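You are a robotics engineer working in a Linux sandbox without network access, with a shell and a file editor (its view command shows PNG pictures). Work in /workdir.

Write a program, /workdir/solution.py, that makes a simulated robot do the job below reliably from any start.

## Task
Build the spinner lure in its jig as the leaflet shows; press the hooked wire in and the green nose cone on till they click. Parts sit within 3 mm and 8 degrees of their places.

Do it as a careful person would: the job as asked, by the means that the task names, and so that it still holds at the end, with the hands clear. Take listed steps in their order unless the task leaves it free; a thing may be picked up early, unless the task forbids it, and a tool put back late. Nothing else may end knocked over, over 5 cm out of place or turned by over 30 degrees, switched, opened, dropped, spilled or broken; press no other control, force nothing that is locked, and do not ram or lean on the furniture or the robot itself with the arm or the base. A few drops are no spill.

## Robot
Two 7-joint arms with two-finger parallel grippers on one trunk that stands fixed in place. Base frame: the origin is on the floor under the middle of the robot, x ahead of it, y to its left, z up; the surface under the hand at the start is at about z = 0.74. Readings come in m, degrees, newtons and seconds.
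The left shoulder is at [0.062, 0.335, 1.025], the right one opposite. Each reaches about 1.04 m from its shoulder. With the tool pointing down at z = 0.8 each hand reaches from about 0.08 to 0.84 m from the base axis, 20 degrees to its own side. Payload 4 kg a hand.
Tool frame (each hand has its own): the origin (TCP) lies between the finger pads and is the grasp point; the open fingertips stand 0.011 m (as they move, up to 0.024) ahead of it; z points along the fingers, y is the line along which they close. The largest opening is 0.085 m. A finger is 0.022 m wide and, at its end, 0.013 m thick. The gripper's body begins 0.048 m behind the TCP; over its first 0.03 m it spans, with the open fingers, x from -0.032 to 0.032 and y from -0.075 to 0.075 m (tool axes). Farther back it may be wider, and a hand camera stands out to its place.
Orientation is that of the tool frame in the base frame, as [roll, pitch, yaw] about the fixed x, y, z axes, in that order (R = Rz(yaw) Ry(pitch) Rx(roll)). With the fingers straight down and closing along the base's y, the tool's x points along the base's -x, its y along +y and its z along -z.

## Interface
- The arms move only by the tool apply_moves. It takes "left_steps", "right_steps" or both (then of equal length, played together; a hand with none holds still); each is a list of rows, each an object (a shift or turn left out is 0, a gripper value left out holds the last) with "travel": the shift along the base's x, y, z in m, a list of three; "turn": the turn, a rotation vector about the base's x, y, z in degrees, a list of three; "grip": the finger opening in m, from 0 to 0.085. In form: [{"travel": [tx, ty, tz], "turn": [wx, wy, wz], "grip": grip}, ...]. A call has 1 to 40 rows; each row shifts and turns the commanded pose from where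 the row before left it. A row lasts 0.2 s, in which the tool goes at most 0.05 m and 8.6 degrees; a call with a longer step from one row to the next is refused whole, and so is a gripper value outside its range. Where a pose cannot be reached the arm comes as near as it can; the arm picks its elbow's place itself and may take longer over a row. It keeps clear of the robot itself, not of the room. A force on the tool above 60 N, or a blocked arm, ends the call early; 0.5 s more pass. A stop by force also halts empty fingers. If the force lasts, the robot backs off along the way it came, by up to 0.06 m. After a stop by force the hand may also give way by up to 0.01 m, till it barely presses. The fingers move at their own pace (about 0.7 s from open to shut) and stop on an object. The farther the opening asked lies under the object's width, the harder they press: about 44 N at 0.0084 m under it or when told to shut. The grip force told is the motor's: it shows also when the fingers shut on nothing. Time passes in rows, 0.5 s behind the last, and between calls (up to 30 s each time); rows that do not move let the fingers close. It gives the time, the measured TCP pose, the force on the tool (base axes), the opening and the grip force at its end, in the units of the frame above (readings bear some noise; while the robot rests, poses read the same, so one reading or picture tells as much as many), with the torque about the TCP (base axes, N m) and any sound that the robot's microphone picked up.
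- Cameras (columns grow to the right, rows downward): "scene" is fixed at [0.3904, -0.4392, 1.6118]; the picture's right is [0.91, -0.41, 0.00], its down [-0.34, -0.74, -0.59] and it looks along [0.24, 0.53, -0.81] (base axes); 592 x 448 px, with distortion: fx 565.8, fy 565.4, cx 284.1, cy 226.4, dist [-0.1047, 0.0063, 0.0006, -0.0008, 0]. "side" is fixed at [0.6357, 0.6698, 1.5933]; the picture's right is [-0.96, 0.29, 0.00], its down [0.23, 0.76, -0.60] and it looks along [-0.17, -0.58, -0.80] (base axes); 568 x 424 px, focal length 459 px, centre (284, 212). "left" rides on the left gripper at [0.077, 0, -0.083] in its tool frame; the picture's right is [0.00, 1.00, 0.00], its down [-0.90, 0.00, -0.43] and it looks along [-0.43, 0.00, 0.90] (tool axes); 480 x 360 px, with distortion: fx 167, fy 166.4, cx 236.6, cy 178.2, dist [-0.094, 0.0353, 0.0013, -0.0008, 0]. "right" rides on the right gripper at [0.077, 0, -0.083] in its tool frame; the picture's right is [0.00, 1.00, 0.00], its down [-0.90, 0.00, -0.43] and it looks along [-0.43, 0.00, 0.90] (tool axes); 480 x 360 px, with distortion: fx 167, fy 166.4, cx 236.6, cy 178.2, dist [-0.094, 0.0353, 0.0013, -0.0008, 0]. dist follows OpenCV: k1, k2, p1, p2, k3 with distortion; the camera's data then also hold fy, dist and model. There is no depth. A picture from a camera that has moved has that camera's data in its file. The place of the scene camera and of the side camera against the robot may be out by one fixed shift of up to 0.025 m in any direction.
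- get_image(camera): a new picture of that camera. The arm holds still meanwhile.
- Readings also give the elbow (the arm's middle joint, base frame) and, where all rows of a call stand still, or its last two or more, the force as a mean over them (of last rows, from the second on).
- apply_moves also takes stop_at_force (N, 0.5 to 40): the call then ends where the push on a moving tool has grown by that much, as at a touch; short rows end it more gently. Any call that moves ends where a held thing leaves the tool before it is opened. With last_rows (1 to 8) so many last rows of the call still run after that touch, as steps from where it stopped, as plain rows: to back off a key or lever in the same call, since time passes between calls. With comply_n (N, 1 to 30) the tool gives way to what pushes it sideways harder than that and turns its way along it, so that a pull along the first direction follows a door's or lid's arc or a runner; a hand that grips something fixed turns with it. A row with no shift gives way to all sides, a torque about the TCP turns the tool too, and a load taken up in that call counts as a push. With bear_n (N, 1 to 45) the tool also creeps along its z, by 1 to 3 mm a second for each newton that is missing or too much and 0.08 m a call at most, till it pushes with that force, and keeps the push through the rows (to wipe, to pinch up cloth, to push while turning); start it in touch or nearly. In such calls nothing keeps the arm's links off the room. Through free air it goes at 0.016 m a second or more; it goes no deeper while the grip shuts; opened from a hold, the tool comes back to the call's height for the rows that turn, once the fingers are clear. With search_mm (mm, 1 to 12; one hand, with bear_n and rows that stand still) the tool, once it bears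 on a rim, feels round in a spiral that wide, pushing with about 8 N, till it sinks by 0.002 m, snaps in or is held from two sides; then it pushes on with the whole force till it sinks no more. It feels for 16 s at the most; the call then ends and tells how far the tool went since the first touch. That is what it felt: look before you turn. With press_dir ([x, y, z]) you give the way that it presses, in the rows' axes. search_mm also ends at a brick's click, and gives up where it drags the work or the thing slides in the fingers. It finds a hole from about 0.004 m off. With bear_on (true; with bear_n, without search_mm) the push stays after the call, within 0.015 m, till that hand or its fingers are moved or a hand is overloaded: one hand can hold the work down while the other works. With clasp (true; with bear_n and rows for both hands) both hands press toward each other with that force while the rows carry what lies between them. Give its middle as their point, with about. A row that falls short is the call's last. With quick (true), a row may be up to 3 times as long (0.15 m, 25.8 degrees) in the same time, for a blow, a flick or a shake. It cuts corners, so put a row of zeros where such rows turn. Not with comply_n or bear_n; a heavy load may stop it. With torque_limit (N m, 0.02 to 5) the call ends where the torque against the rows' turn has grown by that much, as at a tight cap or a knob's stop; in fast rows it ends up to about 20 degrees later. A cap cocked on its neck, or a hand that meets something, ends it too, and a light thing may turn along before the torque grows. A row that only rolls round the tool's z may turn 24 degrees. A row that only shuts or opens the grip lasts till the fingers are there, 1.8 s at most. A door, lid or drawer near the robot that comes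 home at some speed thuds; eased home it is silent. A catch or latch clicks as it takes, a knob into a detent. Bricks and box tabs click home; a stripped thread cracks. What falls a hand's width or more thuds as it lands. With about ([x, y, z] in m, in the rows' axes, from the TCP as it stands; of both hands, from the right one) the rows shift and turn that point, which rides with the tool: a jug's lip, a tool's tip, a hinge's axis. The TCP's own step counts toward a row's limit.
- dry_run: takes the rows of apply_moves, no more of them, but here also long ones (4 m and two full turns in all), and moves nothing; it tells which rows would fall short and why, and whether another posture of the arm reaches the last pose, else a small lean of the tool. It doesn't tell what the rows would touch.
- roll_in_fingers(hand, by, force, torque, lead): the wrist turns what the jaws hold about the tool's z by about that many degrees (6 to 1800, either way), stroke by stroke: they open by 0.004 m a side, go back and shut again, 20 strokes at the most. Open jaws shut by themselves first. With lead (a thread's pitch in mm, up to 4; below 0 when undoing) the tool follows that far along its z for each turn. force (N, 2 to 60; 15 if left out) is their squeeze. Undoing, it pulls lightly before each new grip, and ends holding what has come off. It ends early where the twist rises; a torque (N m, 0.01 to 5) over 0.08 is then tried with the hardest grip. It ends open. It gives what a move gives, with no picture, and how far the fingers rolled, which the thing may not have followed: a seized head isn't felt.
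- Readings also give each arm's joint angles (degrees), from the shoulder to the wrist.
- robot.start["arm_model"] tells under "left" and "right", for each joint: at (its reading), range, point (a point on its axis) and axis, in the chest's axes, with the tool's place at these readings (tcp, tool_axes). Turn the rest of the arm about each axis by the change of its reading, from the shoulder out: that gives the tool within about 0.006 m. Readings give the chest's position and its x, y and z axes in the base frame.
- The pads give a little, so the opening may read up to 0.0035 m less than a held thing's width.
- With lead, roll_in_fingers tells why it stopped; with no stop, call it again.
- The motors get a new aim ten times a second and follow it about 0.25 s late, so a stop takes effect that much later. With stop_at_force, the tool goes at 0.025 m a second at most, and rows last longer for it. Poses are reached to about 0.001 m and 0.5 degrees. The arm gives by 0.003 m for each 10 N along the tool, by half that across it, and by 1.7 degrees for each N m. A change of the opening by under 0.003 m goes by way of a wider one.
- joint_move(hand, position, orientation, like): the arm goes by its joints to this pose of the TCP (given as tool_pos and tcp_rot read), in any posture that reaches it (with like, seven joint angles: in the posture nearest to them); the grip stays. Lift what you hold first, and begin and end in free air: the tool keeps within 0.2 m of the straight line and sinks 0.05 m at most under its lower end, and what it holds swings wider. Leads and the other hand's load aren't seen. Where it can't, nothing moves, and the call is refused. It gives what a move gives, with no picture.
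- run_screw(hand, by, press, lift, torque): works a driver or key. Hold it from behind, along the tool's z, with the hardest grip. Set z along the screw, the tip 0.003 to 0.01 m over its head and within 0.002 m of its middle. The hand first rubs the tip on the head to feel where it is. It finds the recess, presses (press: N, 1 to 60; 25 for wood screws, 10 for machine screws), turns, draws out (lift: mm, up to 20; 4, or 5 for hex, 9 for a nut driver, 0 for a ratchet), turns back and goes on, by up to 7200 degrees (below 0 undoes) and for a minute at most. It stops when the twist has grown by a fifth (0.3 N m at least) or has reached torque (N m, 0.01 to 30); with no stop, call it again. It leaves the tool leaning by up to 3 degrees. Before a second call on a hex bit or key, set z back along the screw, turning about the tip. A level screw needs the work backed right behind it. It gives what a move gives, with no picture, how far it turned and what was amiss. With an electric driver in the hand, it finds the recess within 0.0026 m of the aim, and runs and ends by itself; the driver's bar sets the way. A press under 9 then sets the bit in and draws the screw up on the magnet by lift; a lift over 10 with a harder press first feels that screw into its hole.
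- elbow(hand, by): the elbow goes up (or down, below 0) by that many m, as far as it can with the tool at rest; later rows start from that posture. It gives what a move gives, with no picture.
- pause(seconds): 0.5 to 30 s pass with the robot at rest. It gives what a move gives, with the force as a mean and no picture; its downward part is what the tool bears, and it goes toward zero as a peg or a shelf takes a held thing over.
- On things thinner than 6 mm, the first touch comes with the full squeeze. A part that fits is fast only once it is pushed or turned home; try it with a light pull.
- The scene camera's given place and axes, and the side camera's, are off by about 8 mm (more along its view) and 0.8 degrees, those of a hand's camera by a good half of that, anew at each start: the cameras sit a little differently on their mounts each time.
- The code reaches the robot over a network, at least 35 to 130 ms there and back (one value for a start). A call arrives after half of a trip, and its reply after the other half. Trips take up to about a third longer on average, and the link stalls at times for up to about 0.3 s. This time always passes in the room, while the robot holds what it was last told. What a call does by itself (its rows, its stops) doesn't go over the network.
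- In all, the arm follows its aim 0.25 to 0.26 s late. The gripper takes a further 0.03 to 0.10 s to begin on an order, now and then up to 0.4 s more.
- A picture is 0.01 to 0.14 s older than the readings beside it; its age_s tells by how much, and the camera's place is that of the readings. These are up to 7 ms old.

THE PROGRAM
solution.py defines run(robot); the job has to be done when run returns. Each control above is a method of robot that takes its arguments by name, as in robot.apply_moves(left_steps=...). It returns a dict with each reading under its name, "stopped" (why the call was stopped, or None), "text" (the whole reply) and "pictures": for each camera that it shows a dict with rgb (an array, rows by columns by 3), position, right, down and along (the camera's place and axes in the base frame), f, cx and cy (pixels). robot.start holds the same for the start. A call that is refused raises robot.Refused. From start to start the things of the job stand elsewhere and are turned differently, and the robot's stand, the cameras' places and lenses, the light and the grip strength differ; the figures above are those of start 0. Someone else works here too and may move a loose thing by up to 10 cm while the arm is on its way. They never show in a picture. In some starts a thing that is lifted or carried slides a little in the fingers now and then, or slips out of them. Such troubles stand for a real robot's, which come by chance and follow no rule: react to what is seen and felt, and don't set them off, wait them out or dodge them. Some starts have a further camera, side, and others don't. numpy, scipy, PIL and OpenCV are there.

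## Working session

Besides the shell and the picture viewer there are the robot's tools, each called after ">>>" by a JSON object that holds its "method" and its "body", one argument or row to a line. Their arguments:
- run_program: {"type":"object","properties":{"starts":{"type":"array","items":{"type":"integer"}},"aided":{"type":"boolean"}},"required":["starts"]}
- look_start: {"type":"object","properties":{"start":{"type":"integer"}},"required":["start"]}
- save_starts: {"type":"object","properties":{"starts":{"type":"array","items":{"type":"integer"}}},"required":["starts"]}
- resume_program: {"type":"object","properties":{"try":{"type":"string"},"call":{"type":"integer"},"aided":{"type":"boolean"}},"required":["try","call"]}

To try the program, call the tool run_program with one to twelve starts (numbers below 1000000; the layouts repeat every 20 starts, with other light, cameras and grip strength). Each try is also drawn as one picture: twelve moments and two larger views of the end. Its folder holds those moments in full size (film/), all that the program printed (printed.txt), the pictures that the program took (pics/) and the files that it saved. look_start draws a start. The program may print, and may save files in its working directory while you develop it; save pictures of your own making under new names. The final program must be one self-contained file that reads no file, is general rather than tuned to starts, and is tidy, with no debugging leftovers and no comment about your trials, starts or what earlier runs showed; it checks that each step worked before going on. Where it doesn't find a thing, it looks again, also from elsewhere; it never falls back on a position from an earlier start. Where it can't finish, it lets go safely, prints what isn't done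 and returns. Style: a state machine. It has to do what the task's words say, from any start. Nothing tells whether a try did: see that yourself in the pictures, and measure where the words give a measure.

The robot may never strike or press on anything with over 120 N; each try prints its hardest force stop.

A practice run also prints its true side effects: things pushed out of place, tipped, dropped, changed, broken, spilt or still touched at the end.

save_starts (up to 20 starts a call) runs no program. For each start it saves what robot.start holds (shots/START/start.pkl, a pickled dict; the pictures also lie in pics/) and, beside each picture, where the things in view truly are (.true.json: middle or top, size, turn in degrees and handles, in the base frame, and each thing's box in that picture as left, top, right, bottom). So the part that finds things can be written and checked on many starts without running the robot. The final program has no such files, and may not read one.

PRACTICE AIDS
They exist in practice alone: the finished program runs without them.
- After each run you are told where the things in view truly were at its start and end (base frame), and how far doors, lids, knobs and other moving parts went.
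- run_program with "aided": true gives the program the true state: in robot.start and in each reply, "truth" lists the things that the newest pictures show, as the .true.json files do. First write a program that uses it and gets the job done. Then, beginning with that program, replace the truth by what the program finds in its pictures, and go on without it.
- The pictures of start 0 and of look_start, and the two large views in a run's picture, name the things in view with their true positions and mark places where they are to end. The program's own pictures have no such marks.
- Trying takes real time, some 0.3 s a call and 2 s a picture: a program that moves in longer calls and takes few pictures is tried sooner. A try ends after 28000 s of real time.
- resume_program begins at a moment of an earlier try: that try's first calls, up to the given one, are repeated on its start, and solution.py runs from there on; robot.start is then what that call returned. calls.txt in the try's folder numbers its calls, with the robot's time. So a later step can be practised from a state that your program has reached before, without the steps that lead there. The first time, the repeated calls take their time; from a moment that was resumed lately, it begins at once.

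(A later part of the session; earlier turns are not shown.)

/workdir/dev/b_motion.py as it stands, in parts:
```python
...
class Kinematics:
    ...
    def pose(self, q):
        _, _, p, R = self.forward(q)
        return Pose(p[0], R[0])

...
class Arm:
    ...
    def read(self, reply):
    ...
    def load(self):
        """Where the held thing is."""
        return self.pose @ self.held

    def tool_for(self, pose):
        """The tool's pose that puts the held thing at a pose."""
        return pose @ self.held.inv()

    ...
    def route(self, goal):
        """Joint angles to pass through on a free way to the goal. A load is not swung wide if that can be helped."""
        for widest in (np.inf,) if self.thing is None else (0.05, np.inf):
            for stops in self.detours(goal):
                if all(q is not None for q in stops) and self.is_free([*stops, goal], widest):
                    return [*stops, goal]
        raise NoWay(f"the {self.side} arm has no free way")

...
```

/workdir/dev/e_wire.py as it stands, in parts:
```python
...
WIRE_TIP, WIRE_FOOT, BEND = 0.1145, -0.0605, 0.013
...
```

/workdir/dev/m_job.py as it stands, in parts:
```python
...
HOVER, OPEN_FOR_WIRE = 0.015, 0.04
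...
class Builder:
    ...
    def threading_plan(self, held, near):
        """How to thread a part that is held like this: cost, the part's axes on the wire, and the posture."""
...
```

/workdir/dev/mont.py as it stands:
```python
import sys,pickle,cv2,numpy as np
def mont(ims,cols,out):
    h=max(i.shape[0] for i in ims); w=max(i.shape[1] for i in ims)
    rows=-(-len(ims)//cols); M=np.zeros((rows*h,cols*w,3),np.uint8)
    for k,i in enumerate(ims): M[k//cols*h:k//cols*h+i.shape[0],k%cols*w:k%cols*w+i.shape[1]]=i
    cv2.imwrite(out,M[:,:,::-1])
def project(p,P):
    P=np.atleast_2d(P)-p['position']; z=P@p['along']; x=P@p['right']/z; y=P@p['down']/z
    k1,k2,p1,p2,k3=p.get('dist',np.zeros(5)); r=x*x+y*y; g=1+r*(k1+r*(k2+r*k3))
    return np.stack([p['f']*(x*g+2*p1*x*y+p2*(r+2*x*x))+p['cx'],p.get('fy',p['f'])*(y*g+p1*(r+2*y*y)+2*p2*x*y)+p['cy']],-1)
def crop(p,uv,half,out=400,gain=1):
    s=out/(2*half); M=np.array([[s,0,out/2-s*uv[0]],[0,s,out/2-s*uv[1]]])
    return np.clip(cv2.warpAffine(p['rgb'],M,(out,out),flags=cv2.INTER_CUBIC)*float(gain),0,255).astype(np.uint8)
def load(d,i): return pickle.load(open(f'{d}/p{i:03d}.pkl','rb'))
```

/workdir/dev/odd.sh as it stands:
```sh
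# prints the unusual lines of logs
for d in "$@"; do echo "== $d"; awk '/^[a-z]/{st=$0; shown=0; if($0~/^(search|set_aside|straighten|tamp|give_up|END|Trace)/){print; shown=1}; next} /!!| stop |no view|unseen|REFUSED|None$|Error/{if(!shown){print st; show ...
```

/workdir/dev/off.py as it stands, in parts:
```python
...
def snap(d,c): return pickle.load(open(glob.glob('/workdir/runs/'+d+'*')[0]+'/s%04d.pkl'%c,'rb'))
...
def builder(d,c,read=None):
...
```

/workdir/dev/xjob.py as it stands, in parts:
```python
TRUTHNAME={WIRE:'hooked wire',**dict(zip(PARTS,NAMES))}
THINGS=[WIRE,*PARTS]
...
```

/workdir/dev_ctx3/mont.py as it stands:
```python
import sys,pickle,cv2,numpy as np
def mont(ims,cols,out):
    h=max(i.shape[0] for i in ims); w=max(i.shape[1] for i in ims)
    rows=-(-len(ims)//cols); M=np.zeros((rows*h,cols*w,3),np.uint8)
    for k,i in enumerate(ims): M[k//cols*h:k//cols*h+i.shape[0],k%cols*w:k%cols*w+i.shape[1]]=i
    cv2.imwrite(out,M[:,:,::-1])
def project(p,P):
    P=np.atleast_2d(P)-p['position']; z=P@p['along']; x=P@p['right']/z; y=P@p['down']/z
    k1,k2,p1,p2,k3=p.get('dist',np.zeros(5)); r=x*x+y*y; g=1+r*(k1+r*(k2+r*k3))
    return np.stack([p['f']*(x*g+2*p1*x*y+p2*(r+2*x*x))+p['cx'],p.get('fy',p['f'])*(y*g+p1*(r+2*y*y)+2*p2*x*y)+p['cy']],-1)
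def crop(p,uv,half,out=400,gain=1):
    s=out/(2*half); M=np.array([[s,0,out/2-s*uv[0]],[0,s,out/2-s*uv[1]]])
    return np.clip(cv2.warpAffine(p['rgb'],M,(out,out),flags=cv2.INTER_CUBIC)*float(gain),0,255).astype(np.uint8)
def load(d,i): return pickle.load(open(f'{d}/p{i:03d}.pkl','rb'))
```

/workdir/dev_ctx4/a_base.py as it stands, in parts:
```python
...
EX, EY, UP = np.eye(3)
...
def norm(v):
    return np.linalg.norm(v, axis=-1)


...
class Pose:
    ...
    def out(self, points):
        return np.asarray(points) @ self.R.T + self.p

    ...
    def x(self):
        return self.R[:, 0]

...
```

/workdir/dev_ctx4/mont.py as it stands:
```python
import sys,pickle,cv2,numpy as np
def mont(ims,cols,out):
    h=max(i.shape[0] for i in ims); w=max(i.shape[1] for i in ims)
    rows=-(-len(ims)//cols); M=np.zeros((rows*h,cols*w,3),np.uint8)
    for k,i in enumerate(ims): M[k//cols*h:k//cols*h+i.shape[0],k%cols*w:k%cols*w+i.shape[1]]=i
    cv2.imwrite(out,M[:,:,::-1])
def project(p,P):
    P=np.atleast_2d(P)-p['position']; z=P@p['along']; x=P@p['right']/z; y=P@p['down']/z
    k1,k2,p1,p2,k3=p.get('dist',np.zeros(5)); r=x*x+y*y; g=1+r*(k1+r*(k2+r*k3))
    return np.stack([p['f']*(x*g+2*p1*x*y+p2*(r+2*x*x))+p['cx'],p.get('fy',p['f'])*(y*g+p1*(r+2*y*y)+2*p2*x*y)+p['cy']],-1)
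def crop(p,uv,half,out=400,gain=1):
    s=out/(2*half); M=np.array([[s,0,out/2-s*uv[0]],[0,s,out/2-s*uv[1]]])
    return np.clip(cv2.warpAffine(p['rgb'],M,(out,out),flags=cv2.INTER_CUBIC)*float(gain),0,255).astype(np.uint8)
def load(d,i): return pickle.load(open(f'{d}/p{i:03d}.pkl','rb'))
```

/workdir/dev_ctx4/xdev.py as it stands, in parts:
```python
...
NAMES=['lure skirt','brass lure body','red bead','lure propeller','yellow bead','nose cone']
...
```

>>> {"method": "run_program", "body": {
  "starts": [65,68,54,51,52,55,58],
  "aided": true
}}

```text
start 65: the program ran to its end; ended at 716 s after 412 calls; force stops 0; side effects: none; picture: runs/021_start65/film.png
truly, at the start (base frame, m): lure skirt middle [0.312, 0.182, 0.762], turned -126.0 degrees; brass lure body middle [0.536, -0.003, 0.754], turned 161.0 degrees; red bead middle [0.562, 0.155, 0.747], turned -139.0 degrees; lure propeller middle [0.453, 0.021, 0.747], turned 157.0 degrees; yellow bead middle [0.338, 0.395, 0.746], turned -105.0 degrees; hooked wire middle [0.515, 0.375, 0.743], turned 85.0 degrees; nose cone middle [0.378, 0.081, 0.763], turned -142.0 degrees; lure jig middle [0.41, -0.165, 0.766], turned -90.0 degrees; lure parts board middle [0.42, 0.195, 0.761], turned -90.0 degrees; lure leaflet middle [0.738, 0.035, 0.873], turned -78.0 degrees
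truly, at the end (base frame, m): lure skirt middle [0.411, -0.151, 0.837], turned -67.0 degrees; brass lure body middle [0.411, -0.151, 0.864], turned 174.0 degrees; red bead middle [0.411, -0.152, 0.885], turned -169.0 degrees; lure propeller middle [0.411, -0.152, 0.9], turned -92.0 degrees; yellow bead middle [0.41, -0.151, 0.913], turned -75.0 degrees; hooked wire middle [0.41, -0.162, 0.843], turned -89.0 degrees; nose cone middle [0.41, -0.151, 0.935], turned -90.0 degrees; blue beaded hook middle [0.412, -0.476, 0.756], turned -96.0 degrees; yellow beaded hook middle [0.327, -0.458, 0.756], turned -82.0 degrees; red beaded hook middle [0.509, -0.462, 0.756], turned -76.0 degrees; yellow rig braid middle [0.341, -0.563, 0.75]; blue rig braid middle [0.421, -0.578, 0.75]; rig parts board middle [0.42, -0.575, 0.747], turned -90.0 degrees; yellow lead weight middle [0.346, -0.647, 0.757], turned -104.0 degrees; lure jig middle [0.41, -0.164, 0.766], turned -89.0 degrees; lure parts board middle [0.42, 0.195, 0.761], turned -90.0 degrees
The hooked wire is in place.
The orange skirt is in place.
The brass body is in place.
The red bead is in place.
The propeller is in place.
The yellow bead is in place.
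The nose cone is in place.
The lure is built.

start 68: the program ran to its end; ended at 878 s after 483 calls; force stops 0; side effects: none; picture: runs/021_start68/film.png
truly, at the start (base frame, m): lure skirt middle [0.34, 0.19, 0.753], turned 151.0 degrees; brass lure body middle [0.405, 0.427, 0.754], turned 18.0 degrees; red bead middle [0.616, 0.301, 0.747], turned -142.0 degrees; lure propeller middle [0.353, 0.235, 0.749], turned 14.0 degrees; yellow bead middle [0.45, 0.363, 0.755], turned 30.0 degrees; hooked wire middle [0.35, 0.143, 0.747], turned -26.0 degrees; nose cone middle [0.33, 0.378, 0.754], turned 136.0 degrees; lure jig middle [0.46, -0.115, 0.766], turned -90.0 degrees; lure parts board middle [0.47, 0.245, 0.761], turned -90.0 degrees; lure leaflet middle [0.76, -0.022, 0.873], turned -86.0 degrees
truly, at the end (base frame, m): lure skirt middle [0.464, -0.1, 0.837], turned -137.0 degrees; brass lure body middle [0.465, -0.1, 0.864], turned 13.0 degrees; red bead middle [0.464, -0.1, 0.885], turned -163.0 degrees; lure propeller middle [0.464, -0.1, 0.9], turned -96.0 degrees; hooked wire middle [0.464, -0.111, 0.843], turned -93.0 degrees; nose cone middle [0.464, -0.1, 0.935], turned -93.0 degrees; yellow beaded hook middle [0.377, -0.408, 0.756], turned -82.0 degrees; blue beaded hook middle [0.462, -0.426, 0.756], turned -96.0 degrees; yellow rig braid middle [0.39, -0.513, 0.75]; red beaded hook middle [0.559, -0.412, 0.756], turned -76.0 degrees; blue rig braid middle [0.47, -0.528, 0.75]; rig parts board middle [0.47, -0.525, 0.747], turned -90.0 degrees; yellow lead weight middle [0.396, -0.597, 0.757], turned -104.0 degrees; lure jig middle [0.464, -0.113, 0.766], turned -93.0 degrees; lure parts board middle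 [0.47, 0.245, 0.761], turned -90.0 degrees; blue lead weight middle [0.47, -0.622, 0.757], turned -80.0 degrees
The hooked wire is in place.
The orange skirt is in place.
The brass body is in place.
The red bead is in place.
Setback: the propeller no longer lies where it was seen.
The propeller is in place.
The yellow bead is in place.
The nose cone is in place.
The lure is built.

start 54: the program ran to its end; ended at 733 s after 415 calls; force stops 0; side effects: none; picture: runs/021_start54/film.png
truly, at the start (base frame, m): lure skirt middle [0.267, 0.228, 0.753], turned -77.0 degrees; brass lure body middle [0.373, 0.29, 0.754], turned -34.0 degrees; red bead middle [0.608, 0.212, 0.747], turned 85.0 degrees; lure propeller middle [0.383, -0.073, 0.749], turned 73.0 degrees; yellow bead middle [0.496, -0.083, 0.746], turned 18.0 degrees; hooked wire middle [0.282, 0.083, 0.747], turned 99.0 degrees; nose cone middle [0.497, 0.253, 0.763], turned -157.0 degrees; lure leaflet middle [0.684, -0.051, 0.873], turned -90.0 degrees; lure jig middle [0.41, -0.265, 0.766], turned -90.0 degrees; lure parts board middle [0.42, 0.095, 0.761], turned -90.0 degrees
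truly, at the end (base frame, m): lure skirt middle [0.41, -0.252, 0.837], turned 15.0 degrees; brass lure body middle [0.411, -0.251, 0.864], turned -14.0 degrees; red bead middle [0.41, -0.251, 0.885], turned 74.0 degrees; lure propeller middle [0.411, -0.251, 0.9], turned -90.0 degrees; yellow bead middle [0.411, -0.251, 0.913], turned 34.0 degrees; hooked wire middle [0.41, -0.262, 0.843], turned -90.0 degrees; nose cone middle [0.41, -0.251, 0.935], turned -87.0 degrees; blue beaded hook middle [0.413, -0.576, 0.756], turned -96.0 degrees; yellow beaded hook middle [0.327, -0.558, 0.756], turned -82.0 degrees; red beaded hook middle [0.509, -0.562, 0.756], turned -76.0 degrees; yellow rig braid middle [0.341, -0.663, 0.75]; blue rig braid middle [0.421, -0.678, 0.75]; rig parts board middle [0.42, -0.675, 0.747], turned -90.0 degrees; yellow lead weight middle [0.346, -0.747, 0.757], turned -104.0 degrees; lure jig middle [0.41, -0.264, 0.766], turned -89.0 degrees; lure parts board middle [0.42, 0.095, 0.761], turned -90.0 degrees
The hooked wire is in place.
The orange skirt is in place.
The brass body is in place.
The red bead is in place.
The propeller is in place.
The yellow bead is in place.
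The nose cone is in place.
The lure is built.

start 51: the program ran to its end; ended at 872 s after 436 calls; force stops 0; side effects: none; picture: runs/021_start51/film.png
truly, at the start (base frame, m): lure skirt middle [0.593, 0.202, 0.753], turned -178.0 degrees; brass lure body middle [0.28, 0.266, 0.754], turned 154.0 degrees; red bead middle [0.351, 0.178, 0.757], turned 11.0 degrees; lure propeller middle [0.52, 0.124, 0.756], turned 168.0 degrees; yellow bead middle [0.522, -0.028, 0.748], turned 69.0 degrees; hooked wire middle [0.408, -0.016, 0.748], turned 111.0 degrees; nose cone middle [0.391, 0.055, 0.763], turned 36.0 degrees; lure jig middle [0.41, -0.215, 0.766], turned -90.0 degrees; lure parts board middle [0.42, 0.145, 0.761], turned -90.0 degrees; red beaded hook middle [0.509, -0.512, 0.756], turned -76.0 degrees; lure leaflet middle [0.758, 0.029, 0.873], turned -79.0 degrees; blue beaded hook middle [0.412, -0.526, 0.756], turned -96.0 degrees; yellow beaded hook middle [0.327, -0.508, 0.756], turned -82.0 degrees
truly, at the end (base frame, m): lure skirt middle [0.41, -0.202, 0.837], turned 61.0 degrees; brass lure body middle [0.411, -0.202, 0.864], turned -133.0 degrees; red bead middle [0.662, -0.038, 0.749], turned -109.0 degrees; lure propeller middle [0.541, 0.101, 0.749], turned 169.0 degrees; yellow bead middle [0.64, -0.067, 0.748], turned 115.0 degrees; hooked wire middle [0.41, -0.213, 0.843], turned -90.0 degrees; nose cone middle [0.545, 0.032, 0.754], turned 3.0 degrees; lure leaflet middle [0.758, 0.029, 0.873], turned -79.0 degrees; lure parts board middle [0.417, 0.102, 0.761], turned -84.0 degrees; blue beaded hook middle [0.412, -0.526, 0.756], turned -96.0 degrees; yellow beaded hook middle [0.327, -0.508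, 0.756], turned -82.0 degrees; red beaded hook middle [0.509, -0.512, 0.756], turned -76.0 degrees; yellow rig braid middle [0.341, -0.613, 0.75]; blue rig braid middle [0.421, -0.628, 0.75]; rig parts board middle [0.42, -0.625, 0.747], turned -90.0 degrees; red rig braid middle [0.508, -0.619, 0.75]
The hooked wire is in place.
The orange skirt is in place.
The brass body is in place.
Setback: the left arm was stopped: stopped (left hand): the held thing left the tool; the commanded pose is now the measured one.
Setback: the fingers met something over the red bead.
Setback: the fingers met something over the red bead.
Setback: the fingers met something over the red bead.
Setback: the fingers met something over the red bead.
Setback: the left arm was stopped: stopped (left hand): the held thing left the tool; the commanded pose is now the measured one.
Setback: the fingers have no way to the red bead.
Setback: the fingers have no way to the red bead.
Setback: the fingers have no way to the red bead.
Setback: the fingers have no way to the red bead.
Setback: the fingers have no way to the red bead.
Not done: fitting the red bead, fitting the propeller, fitting the yellow bead, fitting the nose cone.

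start 52: the program ran to its end; ended at 903 s after 516 calls; force stops 0; side effects: none; picture: runs/021_start52/film.png
truly, at the start (base frame, m): lure skirt middle [0.392, 0.151, 0.762], turned 139.0 degrees; brass lure body middle [0.502, -0.063, 0.754], turned -162.0 degrees; red bead middle [0.424, -0.058, 0.756], turned 144.0 degrees; lure propeller middle [0.435, 0.273, 0.747], turned 164.0 degrees; yellow bead middle [0.506, 0.235, 0.746], turned 113.0 degrees; hooked wire middle [0.277, 0.207, 0.75], turned -100.0 degrees; nose cone middle [0.5, 0.028, 0.754], turned -94.0 degrees; lure jig middle [0.36, -0.265, 0.766], turned -90.0 degrees; lure leaflet middle [0.705, -0.032, 0.873], turned -76.0 degrees; lure parts board middle [0.356, 0.07, 0.761], turned -92.0 degrees; red beaded hook middle [0.459, -0.562, 0.756], turned -76.0 degrees
truly, at the end (base frame, m): lure skirt middle [0.36, -0.251, 0.837], turned 166.0 degrees; brass lure body middle [0.36, -0.252, 0.864], turned -35.0 degrees; red bead middle [0.361, -0.252, 0.885], turned 174.0 degrees; lure propeller middle [0.36, -0.252, 0.9], turned -87.0 degrees; yellow bead middle [0.36, -0.252, 0.913], turned 109.0 degrees; hooked wire middle [0.36, -0.263, 0.843], turned -89.0 degrees; nose cone middle [0.36, -0.251, 0.935], turned -90.0 degrees; blue beaded hook middle [0.362, -0.576, 0.756], turned -96.0 degrees; red beaded hook middle [0.459, -0.562, 0.756], turned -76.0 degrees; yellow beaded hook middle [0.277, -0.558, 0.756], turned -82.0 degrees; blue rig braid middle [0.37, -0.678, 0.75]; rig parts board middle [0.37, -0.675, 0.747], turned -90.0 degrees; yellow rig braid middle [0.29, -0.663, 0.75]; red rig braid middle [0.458, -0.669, 0.75]; yellow lead weight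 middle [0.296, -0.747, 0.757], turned -104.0 degrees; lure jig middle [0.36, -0.265, 0.766], turned -90.0 degrees
The hooked wire is in place.
The orange skirt is in place.
Setback: the left arm was stopped: stopped (left hand): the held thing left the tool; the commanded pose is now the measured one.
The brass body is in place.
The red bead is in place.
The propeller is in place.
The yellow bead is in place.
The nose cone is in place.
The lure is built.

start 55: the program ran to its end; ended at 677 s after 385 calls; force stops 0; side effects: none; picture: runs/021_start55/film.png
truly, at the start (base frame, m): lure skirt middle [0.504, -0.063, 0.753], turned 113.0 degrees; brass lure body middle [0.415, 0.037, 0.763], turned -32.0 degrees; red bead middle [0.276, 0.08, 0.756], turned -148.0 degrees; lure propeller middle [0.477, 0.123, 0.747], turned 55.0 degrees; yellow bead middle [0.23, 0.24, 0.755], turned -81.0 degrees; hooked wire middle [0.432, 0.279, 0.747], turned -39.0 degrees; nose cone middle [0.487, 0.045, 0.754], turned 42.0 degrees; lure leaflet middle [0.647, -0.096, 0.873], turned -88.0 degrees; lure jig middle [0.36, -0.265, 0.766], turned -90.0 degrees; lure parts board middle [0.33, 0.104, 0.761], turned -90.0 degrees
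truly, at the end (base frame, m): lure skirt middle [0.361, -0.251, 0.837], turned 52.0 degrees; brass lure body middle [0.362, -0.25, 0.864], turned -2.0 degrees; red bead middle [0.362, -0.25, 0.885], turned -87.0 degrees; lure propeller middle [0.361, -0.251, 0.9], turned 96.0 degrees; yellow bead middle [0.361, -0.251, 0.913], turned 24.0 degrees; hooked wire middle [0.361, -0.262, 0.843], turned -89.0 degrees; nose cone middle [0.361, -0.251, 0.935], turned 93.0 degrees; blue beaded hook middle [0.362, -0.576, 0.756], turned -96.0 degrees; red beaded hook middle [0.459, -0.562, 0.756], turned -76.0 degrees; yellow beaded hook middle [0.277, -0.558, 0.756], turned -82.0 degrees; blue rig braid middle [0.37, -0.678, 0.75]; rig parts board middle [0.37, -0.675, 0.747], turned -90.0 degrees; yellow rig braid middle [0.29, -0.663, 0.75]; yellow lead weight middle [0.296, -0.747, 0.757], turned -104.0 degrees; lure jig middle [0.362, -0.264, 0.766], turned -89.0 degrees; red lead weight middle [0.46, -0.757, 0.757], turned -95.0 degrees
The hooked wire is in place.
The orange skirt is in place.
The brass body is in place.
The red bead is in place.
The propeller is in place.
The yellow bead is in place.
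The nose cone is in place.
The lure is built.

start 58: the program ran to its end; ended at 856 s after 494 calls; force stops 0; side effects: none; picture: runs/021_start58/film.png
truly, at the start (base frame, m): lure skirt middle [0.449, -0.081, 0.762], turned 48.0 degrees; brass lure body middle [0.553, -0.156, 0.754], turned 135.0 degrees; red bead middle [0.588, -0.104, 0.749], turned 80.0 degrees; lure propeller middle [0.562, 0.196, 0.756], turned 152.0 degrees; yellow bead middle [0.498, 0.006, 0.755], turned -82.0 degrees; hooked wire middle [0.647, 0.158, 0.743], turned 164.0 degrees; nose cone middle [0.499, 0.09, 0.763], turned 146.0 degrees; lure jig middle [0.51, -0.315, 0.766], turned -90.0 degrees; lure leaflet middle [0.782, -0.276, 0.873], turned -107.0 degrees; lure parts board middle [0.459, 0.038, 0.761], turned -90.0 degrees; red beaded hook middle [0.609, -0.612, 0.756], turned -76.0 degrees; blue beaded hook middle [0.513, -0.625, 0.756], turned -96.0 degrees; yellow beaded hook middle [0.427, -0.608, 0.756], turned -82.0 degrees
truly, at the end (base frame, m): lure skirt middle [0.511, -0.301, 0.837], turned 99.0 degrees; brass lure body middle [0.511, -0.3, 0.864], turned 151.0 degrees; red bead middle [0.511, -0.3, 0.885], turned -115.0 degrees; lure propeller middle [0.511, -0.3, 0.9], turned 90.0 degrees; yellow bead middle [0.511, -0.3, 0.913], turned -48.0 degrees; hooked wire middle [0.511, -0.311, 0.843], turned -88.0 degrees; nose cone middle [0.511, -0.3, 0.935], turned 88.0 degrees; yellow beaded hook middle [0.427, -0.608, 0.756], turned -82.0 degrees; blue beaded hook middle [0.513, -0.625, 0.756], turned -96.0 degrees; yellow rig braid middle [0.441, -0.713, 0.75]; blue rig braid middle [0.521, -0.728, 0.75]; rig parts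 board middle [0.52, -0.725, 0.747], turned -90.0 degrees; red beaded hook middle [0.609, -0.612, 0.756], turned -76.0 degrees; yellow lead weight middle [0.446, -0.797, 0.757], turned -104.0 degrees; lure parts board middle [0.459, 0.038, 0.761], turned -90.0 degrees; red rig braid middle [0.608, -0.719, 0.75]
The hooked wire is in place.
The orange skirt is in place.
The brass body is in place.
Setback: the left arm was stopped: stopped (left hand): the held thing left the tool; the commanded pose is now the measured one.
The red bead is in place.
The propeller is in place.
The yellow bead is in place.
The nose cone is in place.
The lure is built.
```

```bash
cd /workdir/runs; W=120 sh ../dev/odd.sh 021_start65 021_start68 021_start54 021_start52 021_start55 021_start58 | grep -v 'no view' | head -70; awk '/^locate:brass/{p=1} p' 021_start51/log.txt | sed 's/ cpu[0-9]*//' | grep -v '^recover\|^pick' | cut -c1-150 | head -60
```

```text
== 021_start65
set_aside:propeller c239 p48 t432
search:nose cone c350 p67 t618
== 021_start68
hand_over:hooked wire c46 p15 t112
    REFUSED joint_move left it found no way there; nothing moved
    unseen hooked wire
slide_down:orange skirt c138 p27 t275
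    l stop  short 1.4 F [-0.7 -0.7 -0.5] load [ 460.8 -101.5  839.7] 
search:brass body c146 p29 t287
set_aside:propeller c268 p56 t513
pick:propeller c297 p59 t564
    unseen propeller
  !! the propeller no longer lies where it was seen
search:propeller c313 p62 t602
thread:nose cone c431 p84 t797
    REFUSED joint_move left it found no way there; nothing moved
    REFUSED joint_move left it found no way there; nothing moved
== 021_start54
hand_over:hooked wire c43 p15 t105
    REFUSED joint_move left it found no way there; nothing moved
set_aside:propeller c256 p51 t476
== 021_start52
pick:hooked wire c34 p14 t86
    l stop  short 3.0 F [-0.4  0.6  2.4] load None 
    l stop  short 2.1 F [ 0.6  0.8 -0.1] load None 
set_aside:orange skirt c103 p23 t222
thread:brass body c182 p35 t350
  !! the left arm was stopped: stopped (left hand): the held thing left the tool; the commanded pose is now the measured
search:brass body c192 p37 t372
set_aside:brass body c210 p43 t404
    l stop  short 14.2 F [-0.4  0.7 -0.6] load None 
set_aside:brass body c243 p47 t463
    l stop  short 3.7 F [ 0.1 -0.4  0.2] load [292.4 -37.3 768. ] 
    l stop  short 24.4 F [-0.1  0.2  0.1] load None 
set_aside:brass body c275 p51 t513
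== 021_start55
hand_over:hooked wire c46 p15 t110
    REFUSED joint_move left it found no way there; nothing moved
slide_down:propeller c269 p51 t499
    l stop  short 26.6 F [-0.6  0.2  0.6] load [ 360.7 -251.8  928.2] 
    l stop  short 26.5 F [-0.8  1.2  0.1] load [ 360.7 -251.8  928.1] 
    l stop  short 26.4 F [-0.2  0.6  0.6] load [ 360.7 -251.7  928. ] 
== 021_start58
hand_over:hooked wire c44 p15 t107
    REFUSED joint_move left it found no way there; nothing moved
    REFUSED joint_move left it found no way there; nothing moved
search:orange skirt c101 p23 t220
set_aside:red bead c208 p45 t388
    l stop  short 1.6 F [ 0.6  0.7 -0.9] load [400.  -71.5 758.2] 
thread:red bead c242 p49 t460
  !! the left arm was stopped: stopped (left hand): the held thing left the tool; the commanded pose is now the measured
search:red bead c251 p51 t486
thread:red bead c274 p56 t529
    unseen red bead
straighten:propeller c333 p69 t630
straighten:propeller c351 p72 t656
straighten:propeller c368 p75 t673
straighten:propeller c384 p78 t692
locate:brass body c152 p29 t306
  at [-0.7  0.5  0. ] tilt 0/0 pick
  grasp cost 0.0 open 35/19 head -165 tilt 38 [-2.6 -0.  14.6]
  gap 18.5 [0.5 0.1 0.5]
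thread:brass body c173 p32 t345
  shaft 3 [ 0.4 -0.1 -0. ] dir 0.1 tilt 0.0 roll 0
  load(3) [ 0.4  0.4 -0.2] tilt 0/0 moved [-0.4 -0.3 -0.5] [ 0. -0.  0.] gap 18.5
    felt [ 410.7 -201.9  876.9] [ 0.1 -0.1 -1.1] ('', None)
slide_down:brass body c190 p35 t375
check:brass body c194 p35 t380
  seated [-0.6 -0.4  0.2] tilt 0/0 [0.2 0.  0.2]
  TRUE [0.411, -0.202, 0.864] -133.0 0 jig [0.41, -0.215] -90.0
next_thing:brass body c196 p37 t380
locate:red bead c197 p37 t383
  at [-0.3  0.1 -0.5] tilt 0/5 pick
  grasp cost 0.0 open 34/18 head -135 tilt 38 [-7.1  0.  19.7]
  gap 17.5 [-0.4 -0.5  1.1]
thread:red bead c213 p40 t410
  !! the left arm was stopped: stopped (left hand): the held thing left the tool; the commanded pose is now the measured one
locate:red bead c217 p40 t418
  at [-199.4  115.1  120. ] tilt 6/43 search
search:red bead c222 p42 t428
  places(3) red  [-0.3 -0.2  1.9] tilt 40/43
locate:red bead c229 p45 t444
  at [-0.3  0.1  0.5] tilt 45/43 pick
  grasp cost 0.0 open 34/18 head 141 tilt 7 [-6.5  0.  19.1]
    l stop  short 5.3 F [0.3 0.  0.6] load None 
    l stop  short 5.3 F [-0.4  0.6  1.1] load None 
  !! the fingers met something over the red bead
locate:red bead c255 p49 t488
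  at [ 0.2 -0.2 -0.2] tilt 44/43 pick
  grasp cost 2.0 open 34/18 head 140 tilt 6 [-6.5  0.  19.1]
    l stop  short 5.6 F [-0.1  0.5  1.2] load None 
    l stop  short 5.6 F [ 0.3 -0.9  1. ] load None 
  !! the fingers met something over the red bead
locate:red bead c286 p53 t548
  at [ 0.2 -0.4 -0.2] tilt 46/43 pick
  grasp cost 4.0 open 34/18 head 139 tilt 8 [-6.5  0.  19.1]
    l stop  short 6.1 F [ 0.3  0.2 -0.1] load None 
    l stop  short 6.1 F [-0.1 -0.3  0.8] load None 
  !! the fingers met something over the red bead
locate:red bead c315 p57 t606
  at [-0.1 -0.2  0.2] tilt 45/43 pick
  grasp cost 3.9 open 34/18 head 134 tilt 21 [-8.1  0.  20.7]
    l stop  short 3.4 F [-0.5  0.6  1.3] load None 
  !! the fingers met something over the red bead
locate:red bead c348 p61 t671
  at [ 0.2 -0.  -0.1] tilt 46/43 pick
  grasp cost 4.2 open 34/18 head 145 tilt 20 [-8.3 -0.  20.9]
  gap 17.9 [ 0.8  0.4 -0.8]
thread:red bead c373 p65 t718
  !! the left arm was stopped: stopped (left hand): the held thing left the tool; the commanded pose is now the measured one
locate:red bead c380 p65 t734
  at [-127.   -23.   173.9] tilt 69/122 search
search:red bead c385 p67 t744
  places(3) red  [ 0.2 -0.1  0.6] tilt 45/122
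locate:red bead c393 p70 t760
    no view left [ 0.662 -0.038  0.748] [-28. -58.   2.]
  at [ 0.5 -0.4 -0.8] tilt 62/122 pick
set_aside:red bead c399 p72 t779
```

View /workdir/runs/021_start51/film.png

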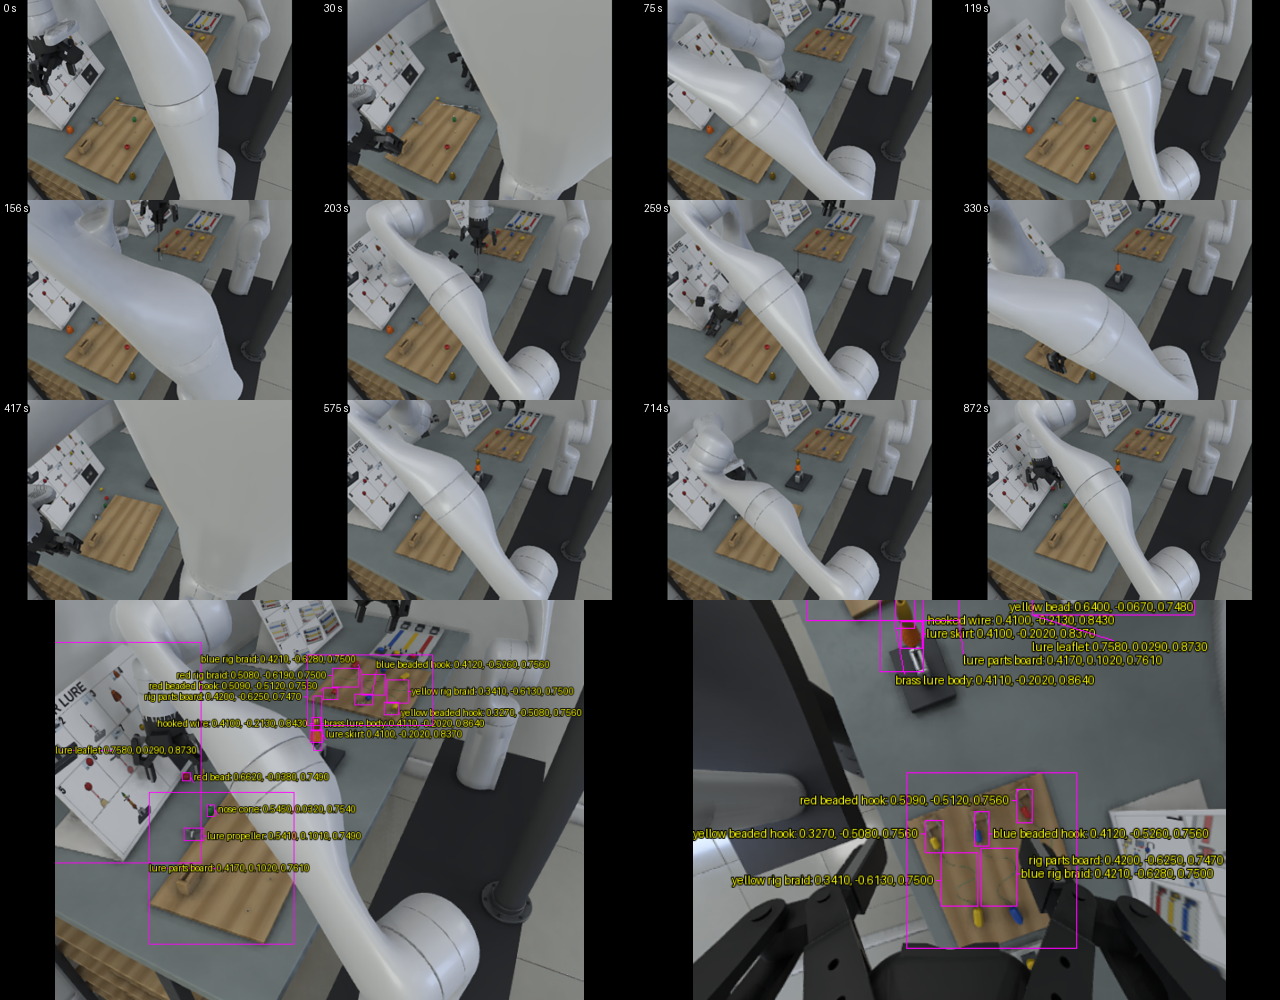

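```bash
cd /workdir/dev; cat > t_time.txt <<'EOF'
def timeline(run,names=None):
    last={}
    for f in sorted(glob.glob(glob.glob('/workdir/runs/'+run+'*')[0]+'/p[0-9]*.pkl')):
        p=pickle.load(open(f,'rb')); out=[]
        for n,t in p['truth'].items():
            if n not in NAMES+['hooked wire','lure jig','lure parts board','lure leaflet']: continue
            c=np.array(t['centre'])
            if n in last and norm(c-last[n])>.004 and not (n[-4:] in p['tag'] or TRUTHNAME.get(next((x for x in THINGS if x.name==p['tag'].split(':')[1]),None))==n): out.append('%s %s->%s'%(n,last[n],c))
            last[n]=c
        if out: print(run,f[-8:-4],p['tag'],'t%.0f'%p['read']['time'],out)
EOF
cat > /tmp/t4.py <<'EOF'
exec(open('off.py').read()); exec(open('t_time.txt').read())
for d in sorted(glob.glob('/workdir/runs/02[01]_*')): timeline(os.path.basename(d))
EOF
python3 /tmp/t4.py; cd ../runs; for s in 52 58; do grep -B4 'left the tool' 021_start$s/log.txt | cut -c1-130; done; sed -n '205,220p' 021_start51/calls.txt | cut -c1-220
```

```text
020_start20 p021 locate:orange skirt t236 ['hooked wire [ 0.51  -0.116  0.898]->[ 0.51  -0.113  0.843]']
020_start44 p014 pick:hooked wire t80 ['red bead [0.426 0.162 0.756]->[0.43  0.16  0.756]', 'yellow bead [0.492 0.082 0.755]->[0.494 0.078 0.755]', 'lure parts board [0.42  0.195 0.761]->[0.425 0.193 0.761]']
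020_start44 p020 locate:orange skirt t213 ['hooked wire [ 0.411 -0.165  0.894]->[ 0.41  -0.163  0.843]']
020_start44 p067 thread:yellow bead t648 ['lure parts board [0.423 0.192 0.761]->[0.436 0.12  0.761]']
020_start45 p021 locate:orange skirt t220 ['hooked wire [ 0.412 -0.159  0.894]->[ 0.41  -0.163  0.843]']
020_start45 p073 locate:propeller t662 ['nose cone [0.378 0.081 0.763]->[0.374 0.081 0.763]']
020_start47 p021 locate:orange skirt t246 ['hooked wire [ 0.507 -0.161  0.896]->[ 0.51  -0.163  0.843]']
020_start48 p029 locate:orange skirt t312 ['hooked wire [ 0.463 -0.113  0.895]->[ 0.46  -0.113  0.843]']
020_start49 p021 locate:orange skirt t218 ['hooked wire [ 0.405 -0.316  0.89 ]->[ 0.41  -0.313  0.843]']
021_start51 p021 locate:orange skirt t234 ['hooked wire [ 0.406 -0.215  0.896]->[ 0.41  -0.213  0.843]']
021_start51 p040 locate:red bead t425 ['lure propeller [0.52  0.125 0.756]->[0.541 0.099 0.749]', 'nose cone [0.391 0.056 0.763]->[0.545 0.032 0.754]', 'lure parts board [0.42  0.146 0.761]->[0.418 0.102 0.761]']
021_start52 p021 locate:orange skirt t218 ['hooked wire [ 0.359 -0.264  0.897]->[ 0.36  -0.263  0.843]']
021_start54 p024 locate:orange skirt t239 ['hooked wire [ 0.411 -0.263  0.896]->[ 0.41  -0.263  0.843]']
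021_start55 p021 locate:orange skirt t234 ['hooked wire [ 0.369 -0.262  0.892]->[ 0.36  -0.263  0.843]']
021_start58 p021 locate:orange skirt t217 ['hooked wire [ 0.506 -0.309  0.892]->[ 0.51  -0.313  0.843]']
021_start65 p021 locate:orange skirt t214 ['hooked wire [ 0.414 -0.165  0.895]->[ 0.41  -0.163  0.843]']
021_start68 p021 locate:orange skirt t223 ['hooked wire [ 0.456 -0.111  0.894]->[ 0.46  -0.113  0.843]']
021_start68 p048 thread:red bead t456 ['lure skirt [ 0.46  -0.102  0.837]->[ 0.464 -0.1    0.837]', 'brass lure body [ 0.46  -0.102  0.864]->[ 0.464 -0.1    0.864]']
pick:brass body c170 p34 t333 cpu37
  grasp cost 0.0 open 35/19 head -105 tilt 38 [-2.6  0.  14.6]
  gap 18.8 [ 0.8  0.  -0.4]
thread:brass body c182 p35 t350 cpu39
  !! the left arm was stopped: stopped (left hand): the held thing left the tool; the commanded pose is now the measured one
pick:red bead c230 p48 t435 cpu45
  grasp cost 0.0 open 34/18 head -139 tilt 38 [-7.1 -0.  19.7]
  gap 17.8 [ 0.2 -1.   0. ]
thread:red bead c242 p49 t460 cpu47
  !! the left arm was stopped: stopped (left hand): the held thing left the tool; the commanded pose is now the measured one
205 398.0 s apply_moves
206 400.5 s joint_move
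207 402.4 s joint_move
208 402.5 s get_image
209 404.9 s apply_moves
210 405.7 s apply_moves
211 407.3 s apply_moves
212 408.5 s apply_moves
213 409.7 s apply_moves
214 411.7 s joint_move
215 412.9 s apply_moves
216 417.0 s joint_move
217 417.9 s joint_move
218 419.3 s apply_moves
219 425.3 s joint_move
220 425.4 s get_image
```

```bash
cd /workdir/dev; ls ../runs/021_start51 | grep -v '^p0\|^s0' ; cat > /tmp/t5.py <<'EOF'
exec(open('off.py').read())
for run,c in (('021_start51',213),('021_start51',373),('021_start52',182),('021_start58',242),('020_start20',260)):
    b,T=builder(run,c); L=b.left; part=b.thing
    _,turned,q=b.threading_plan(L.held,L.q); tool=L.tool_for(b.wire@Pose((WIRE_TIP+2*HOVER+part.half)*UP,turned))
    stops=L.route(q); print(run,c,'q0',np.round(L.q),'tcp',np.round(L.pose.p,3))
    for s in stops: print('   stop',np.round(s),np.round(L.kin.pose(s).p,3))
    nxt=min(int(f[-8:-4]) for f in glob.glob('/workdir/runs/%s/s0*.pkl'%run) if int(f[-8:-4])>c); R=snap(run,nxt)['read']
    print('   then',nxt,np.round(R['left_joint angles']),R['left_tool_pos'],R['left_tcp_rot'],'t',R['time']-snap(run,c)['read']['time'],R['left_wrist_force'],R.get('heard'),R['left_finger_gap'])
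EOF
python3 /tmp/t5.py
```

```text
calls.txt
film
film.png
log.txt
pics
printed.txt
solution.py
start.pkl
021_start51 213 q0 [-22.  47. -34. 109.  -7.  54. 131.] tcp [0.355 0.184 0.826]
   stop [-10.  34. -36. 106. -14.  54. 109.] [0.369 0.089 0.907]
   stop [  4.  29. -34. 101. -16.  49.  88.] [ 0.383 -0.006  0.947]
   stop [ 17.  28. -30.  94. -17.  45.  70.] [ 0.397 -0.1    0.988]
   stop [ 26.  33. -28.  89. -19.  34.  57.] [ 0.41  -0.195  0.988]
   then 214 [-12.  36. -36. 106. -13.  54. 114.] [0.3699, 0.1094, 0.8899] [177.6, -32.2, -124.8] t 2.0 [-1.5, -2.0, 1.1] None 0.0001
021_start51 373 q0 [  18.   75.  -52.   33. -144.  -99.  -11.] tcp [ 0.568 -0.004  0.821]
   stop [  21.   71.  -52.   24. -145. -109.   -9.] [ 0.568 -0.004  0.902]
   stop [  16.   46.  -50.   75. -136.  -66.   12.] [ 0.528 -0.05   0.942]
   stop [  23.   28.  -37.  102. -118.  -30.   39.] [ 0.489 -0.096  0.983]
   stop [  51.   19.    8.  114. -113.   16.   88.] [ 0.45  -0.142  1.024]
   stop [ 16.  28. -27. 102. -77.  35. 115.] [ 0.41  -0.187  1.065]
   stop [ 16.  37. -27. 107. -92.  32. 138.] [ 0.41  -0.187  0.985]
   then 376 [  16.   45.  -50.   76. -135.  -65.   13.] [0.5295, -0.0512, 0.9425] [168.1, 6.3, 96.4] t 6.0 [0.1, 0.2, 0.1] thud 0.0
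021_start52 182 q0 [  5.  55. -31.  87. -20.  38.  98.] tcp [ 0.504 -0.057  0.817]
   stop [  5.  51. -31.  86. -20.  43.  96.] [ 0.505 -0.058  0.857]
   stop [ 44.  29. -12.  85. -26.  38.  54.] [ 0.36  -0.245  1.028]
   stop [ 43.  32. -14.  89. -28.  32.  58.] [ 0.36  -0.245  0.988]
   then 184 [  5.  51. -32.  86. -20.  43.  95.] [0.5053, -0.0575, 0.8568] [-179.8, -38.1, -105.4] t 3.3000000000000114 [0.1, 0.1, 0.5] None 0.0001
021_start58 242 q0 [ 13.  56. -30.  81. -14.  59. 114.] tcp [ 0.406 -0.065  0.827]
   stop [ 34.  47. -21.  54. -14.  53.  51.] [ 0.51  -0.271  1.019]
   stop [ 36.  51. -20.  53. -14.  51.  51.] [ 0.51  -0.296  0.988]
   then 243 [ 31.  48. -22.  58. -16.  52.  58.] [0.5079, -0.2551, 0.9974] [-179.9, -38.3, -93.9] t 3.6999999999999886 [-0.2, -0.4, 0.9] thud 0.0002
020_start20 260 q0 [-54.  59. -30.  88. -29.  53. 124.] tcp [0.572 0.432 0.817]
   stop [-57.  43. -51. 120. -54.  14. 125.] [0.555 0.299 0.899]
   stop [-40.  43. -74. 133. -46. -34.  80.] [0.538 0.165 0.942]
   stop [ 15.  23. -40. 122. -76. -39.  60.] [0.521 0.032 0.985]
   stop [ 41.  39. -38.  93. -97. -69.  65.] [ 0.504 -0.102  0.988]
   then 262 [-44.  46. -71. 133. -40. -29.  82.] [0.5418, 0.1873, 0.924] [-174.4, -49.5, -39.8] t 6.400000000000034 [-0.3, 0.5, -0.4] thud 0.0
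```

```bash
cd /workdir/runs; f(){ awk -v a="$2" -v b="$3" '$0~"^"a{p=1} $0~"^"b{p=0} p' $1/log.txt | sed 's/ cpu[0-9]*//; s/(.stopped in row 1 (left hand)//' | grep -v '^recover\|^pick\|^check\|^locate\|^slide' | cut -c1-135; }; f 021_start52 search:brass locate:red; f 021_start58 thread:prop locate:yel;  f 021_start55 thread:prop locate:yel; f 021_start68 locate:red locate:yel | head -34
```

```text
search:brass body c192 p37 t372
  places(3) bras [ 0.3 -0.  -0.3] tilt 100/90
  at [-0.6 -0.2 -0.3] tilt 94/90 pick
set_aside:brass body c210 p43 t404
  grasp cost 12.6 open 35/19 head 0 tilt 0 [ 0.   0.  15.5]
  gap 18.6 [-0.8  0.1  0.1]
    l stop  short 14.2 F [-0.4  0.7 -0.6] load None 
  laid [-13.4 -11.4   9. ] tilt 34/90 lean 34
  at [-0.1  0.7 -0.5] tilt 89/90 pick
set_aside:brass body c243 p47 t463
  grasp cost 3.1 open 35/19 head 44 tilt 13 [-4.7  0.  19.4]
  gap 18.8 [0.1 0.2 0.1]
    l stop  short 3.7 F [ 0.1 -0.4  0.2] load [292.4 -37.3 768. ] 
    l stop  short 24.4 F [-0.1  0.2  0.1] load None 
  laid [-12.6  -9.3   9. ] tilt 16/90 lean 16
  at [ 0.1  0.6 -0. ] tilt 90/90 pick
set_aside:brass body c275 p51 t513
  grasp cost 4.0 open 35/19 head -135 tilt 25 [-5.   0.  17.5]
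  gap 18.5 [ 1.1  0.6 -0.2]
  laid [2.6 4.7 2. ] tilt 20/0 lean 20
  at [-0.  -0.5  0. ] tilt 0/0 pick
  grasp cost 0.0 open 35/19 head -132 tilt 38 [-2.8  0.  14.8]
  gap 18.8 [ 0.3  0.4 -0.2]
thread:brass body c312 p55 t579
  shaft 3 [-0.2 -0.5  0. ] dir 0.4 tilt 0.0 roll 0
  load(3) [-0.5 -0.2  0. ] tilt 0/1 moved [-0.   0.1 -1.1] [ 0. -0.  0.] gap 18.8
    felt [ 359.9 -252.2  867.3] [ 0.3  0.4 -0.5] ('', None)
  seated [-0.5 -1.2 -0.8] tilt 0/0 [ 0.7 -0.3 -0.8]
  TRUE [0.36, -0.252, 0.864] -35.0 0 jig [0.36, -0.265] -90.0
next_thing:brass body c334 p60 t614
thread:propeller c311 p64 t599
  shaft 3 [ 0.2 -0.2  0. ] dir -1.1 tilt 0.0 roll 0
  load(3) [-0.4 -0.1 -0.1] yaw -5 tilt 0/1 moved [-0.8 -0.  -0.2] [-3.  0.  4.] gap 12.2
    felt [ 510.3 -301.5  899.6] [-0.6  0.9  0.4] : it sank and bears again, or is held from two sides; the commanded pose is now th', N
  seated [ 0.3 -0.9  0.5] yaw 0 tilt 0/0 [0.7 0.1 0.5]
straighten:propeller c333 p69 t630
  grasp cost 0.0 open 28/12 head -85 tilt 38 [-6.9 -0.  19.6]
  gap 12.7 [ 0.3 -0.7  0.1]
  seated [-0.1 -1.3 -1.6] yaw -3 tilt 0/0 [ 0.1  0.7 -1.6]
straighten:propeller c351 p72 t656
  grasp cost 0.0 open 28/12 head -96 tilt 38 [-6.9 -0.  19.6]
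  gap 12.5 [ 0.2  0.8 -0.1]
  seated [-0.6 -1.   0.3] yaw -0 tilt 11/0 [-0.2  0.2  0.3]
straighten:propeller c368 p75 t673
  grasp cost 1.2 open 28/12 head -89 tilt 38 [-6.9  0.  19.6]
  gap 12.9 [-0.3  0.   0.6]
  seated [-0.  -1.7  0.4] yaw -0 tilt 0/0 [0.5 0.7 0.4]
straighten:propeller c384 p78 t692
  grasp cost 0.0 open 28/12 head -84 tilt 38 [-6.9 -0.  19.6]
  gap 12.4 [-0.2 -0.2  0.4]
  seated [-0.4 -0.6  0.1] yaw -1 tilt 0/0 [-0.6  0.4  0.1]
  TRUE [0.511, -0.301, 0.9] 89.0 0 jig [0.51, -0.315] -90.0
next_thing:propeller c399 p81 t708
thread:propeller c252 p48 t476
  shaft 3 [ 0.8 -1.   0. ] dir 1.1 tilt 0.0 roll 0
  load(3) [ 0.1  0.1 -0.6] yaw -1 tilt 12/0 moved [-0.6 -0.3  0.5] [7. 7. 6.] gap 12.5
    felt [ 360.7 -251.7  928.3] [ 0.2  0.9 -0.1] : it sank and bears again, or is held from two sides; the commanded pose is now th', N
    l stop  short 26.6 F [-0.6  0.2  0.6] load [ 360.7 -251.8  928.2] 
    l stop  short 26.5 F [-0.8  1.2  0.1] load [ 360.7 -251.8  928.1] 
    l stop  short 26.4 F [-0.2  0.6  0.6] load [ 360.7 -251.7  928. ] 
  seated [-0.2 -0.7 -1.1] yaw 1 tilt 0/0 [-0.4 -0.8 -1.1]
  TRUE [0.36, -0.252, 0.9] 95.0 0 jig [0.36, -0.265] -90.0
next_thing:propeller c277 p53 t506
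  at [ 0.1 -0.7  0.5] tilt 0/0 pick
  grasp cost 0.0 open 34/18 head -75 tilt 38 [-6.9  0.  19.5]
  gap 17.5 [-0.8 -0.8 -0.1]
thread:red bead c221 p45 t411
  shaft 3 [-0.2 -0.6 -0. ] dir 0.2 tilt 0.0 roll 0
  load(3) [ 0.6  0.3 -0.3] tilt 0/0 moved [-0.7 -0.3 -0.4] [ 0. -0.  0.] gap 17.5
    felt [460.4 -99.1 886.6] [ 3.5 -2.4 -1.2] : it sank and bears again, or is held from two sides; the commanded pose is now th', None
  shaft 3 [ 0.6 -0.8 -0. ] dir 0.0 tilt 0.0 roll 0
  load(3) [ 0.9  0.3 -0.3] tilt 0/1 moved [-0.2 -0.   0.3] [ 0. -0. -0.] gap 17.5
    felt [ 463.9 -100.3  885.2] [0.2 0.6 0.5] : it sank and bears again, or is held from two sides; the commanded pose is now th', None
  seated [-0.4 -0.6  0.2] tilt 0/0 [-0.2 -0.6  0.7]
  TRUE [0.464, -0.1, 0.886] -163.0 0 jig [0.463, -0.113] -93.0
next_thing:red bead c256 p53 t485
  at [-0.4 -0.   0.1] yaw -0 tilt 30/33 pick
set_aside:propeller c268 p56 t513
  grasp cost 7.1 open 21/5 head 14 tilt 14 [21.  -0.9 21. ]
  gap 1.2 [0.  1.1 2.3]
  laid [1.5 3.3 2.7] yaw 12 tilt 32/0 lean 32
  at [ 0.  -0.1  0. ] yaw -0 tilt 0/0 pick
  grasp cost 0.1 open 28/12 head 146 tilt 38 [-7.5 -0.  20.2]
    unseen propeller
  !! the propeller no longer lies where it was seen
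  at [-80.   12.9   0. ] yaw 21 tilt 0/0 search
search:propeller c313 p62 t602
  places(3) prop [-0.2  0.5  0.7] yaw -1 tilt 4/0
  at [-0.3 -0.   0. ] yaw 1 tilt 0/0 pick
  grasp cost 0.1 open 28/12 head -54 tilt 38 [-7.5 -0.  20.2]
  gap 12.3 [ 0.1 -0.6 -0.1]
thread:propeller c341 p68 t654
  shaft 3 [ 0.3 -0.5 -0. ] dir 0.2 tilt 0.0 roll 0
  load(3) [-0.4 -0.6  0.3] yaw 3 tilt 0/0 moved [ 1.4 -0.3  1.1] [ 1. -0. -1.] gap 12.3
    felt [ 464.2 -101.1  900.1] [ 0.1 -0.6 -0.6] : it sank and bears again, or is held from two sides; the commanded pose is now th', N
  seated [-0.  -0.4 -0.6] yaw -1 tilt 0/0 [-0.1  0.1 -0.6]
  TRUE [0.464, -0.1, 0.9] -95.0 0 jig [0.463, -0.113] -93.0
```

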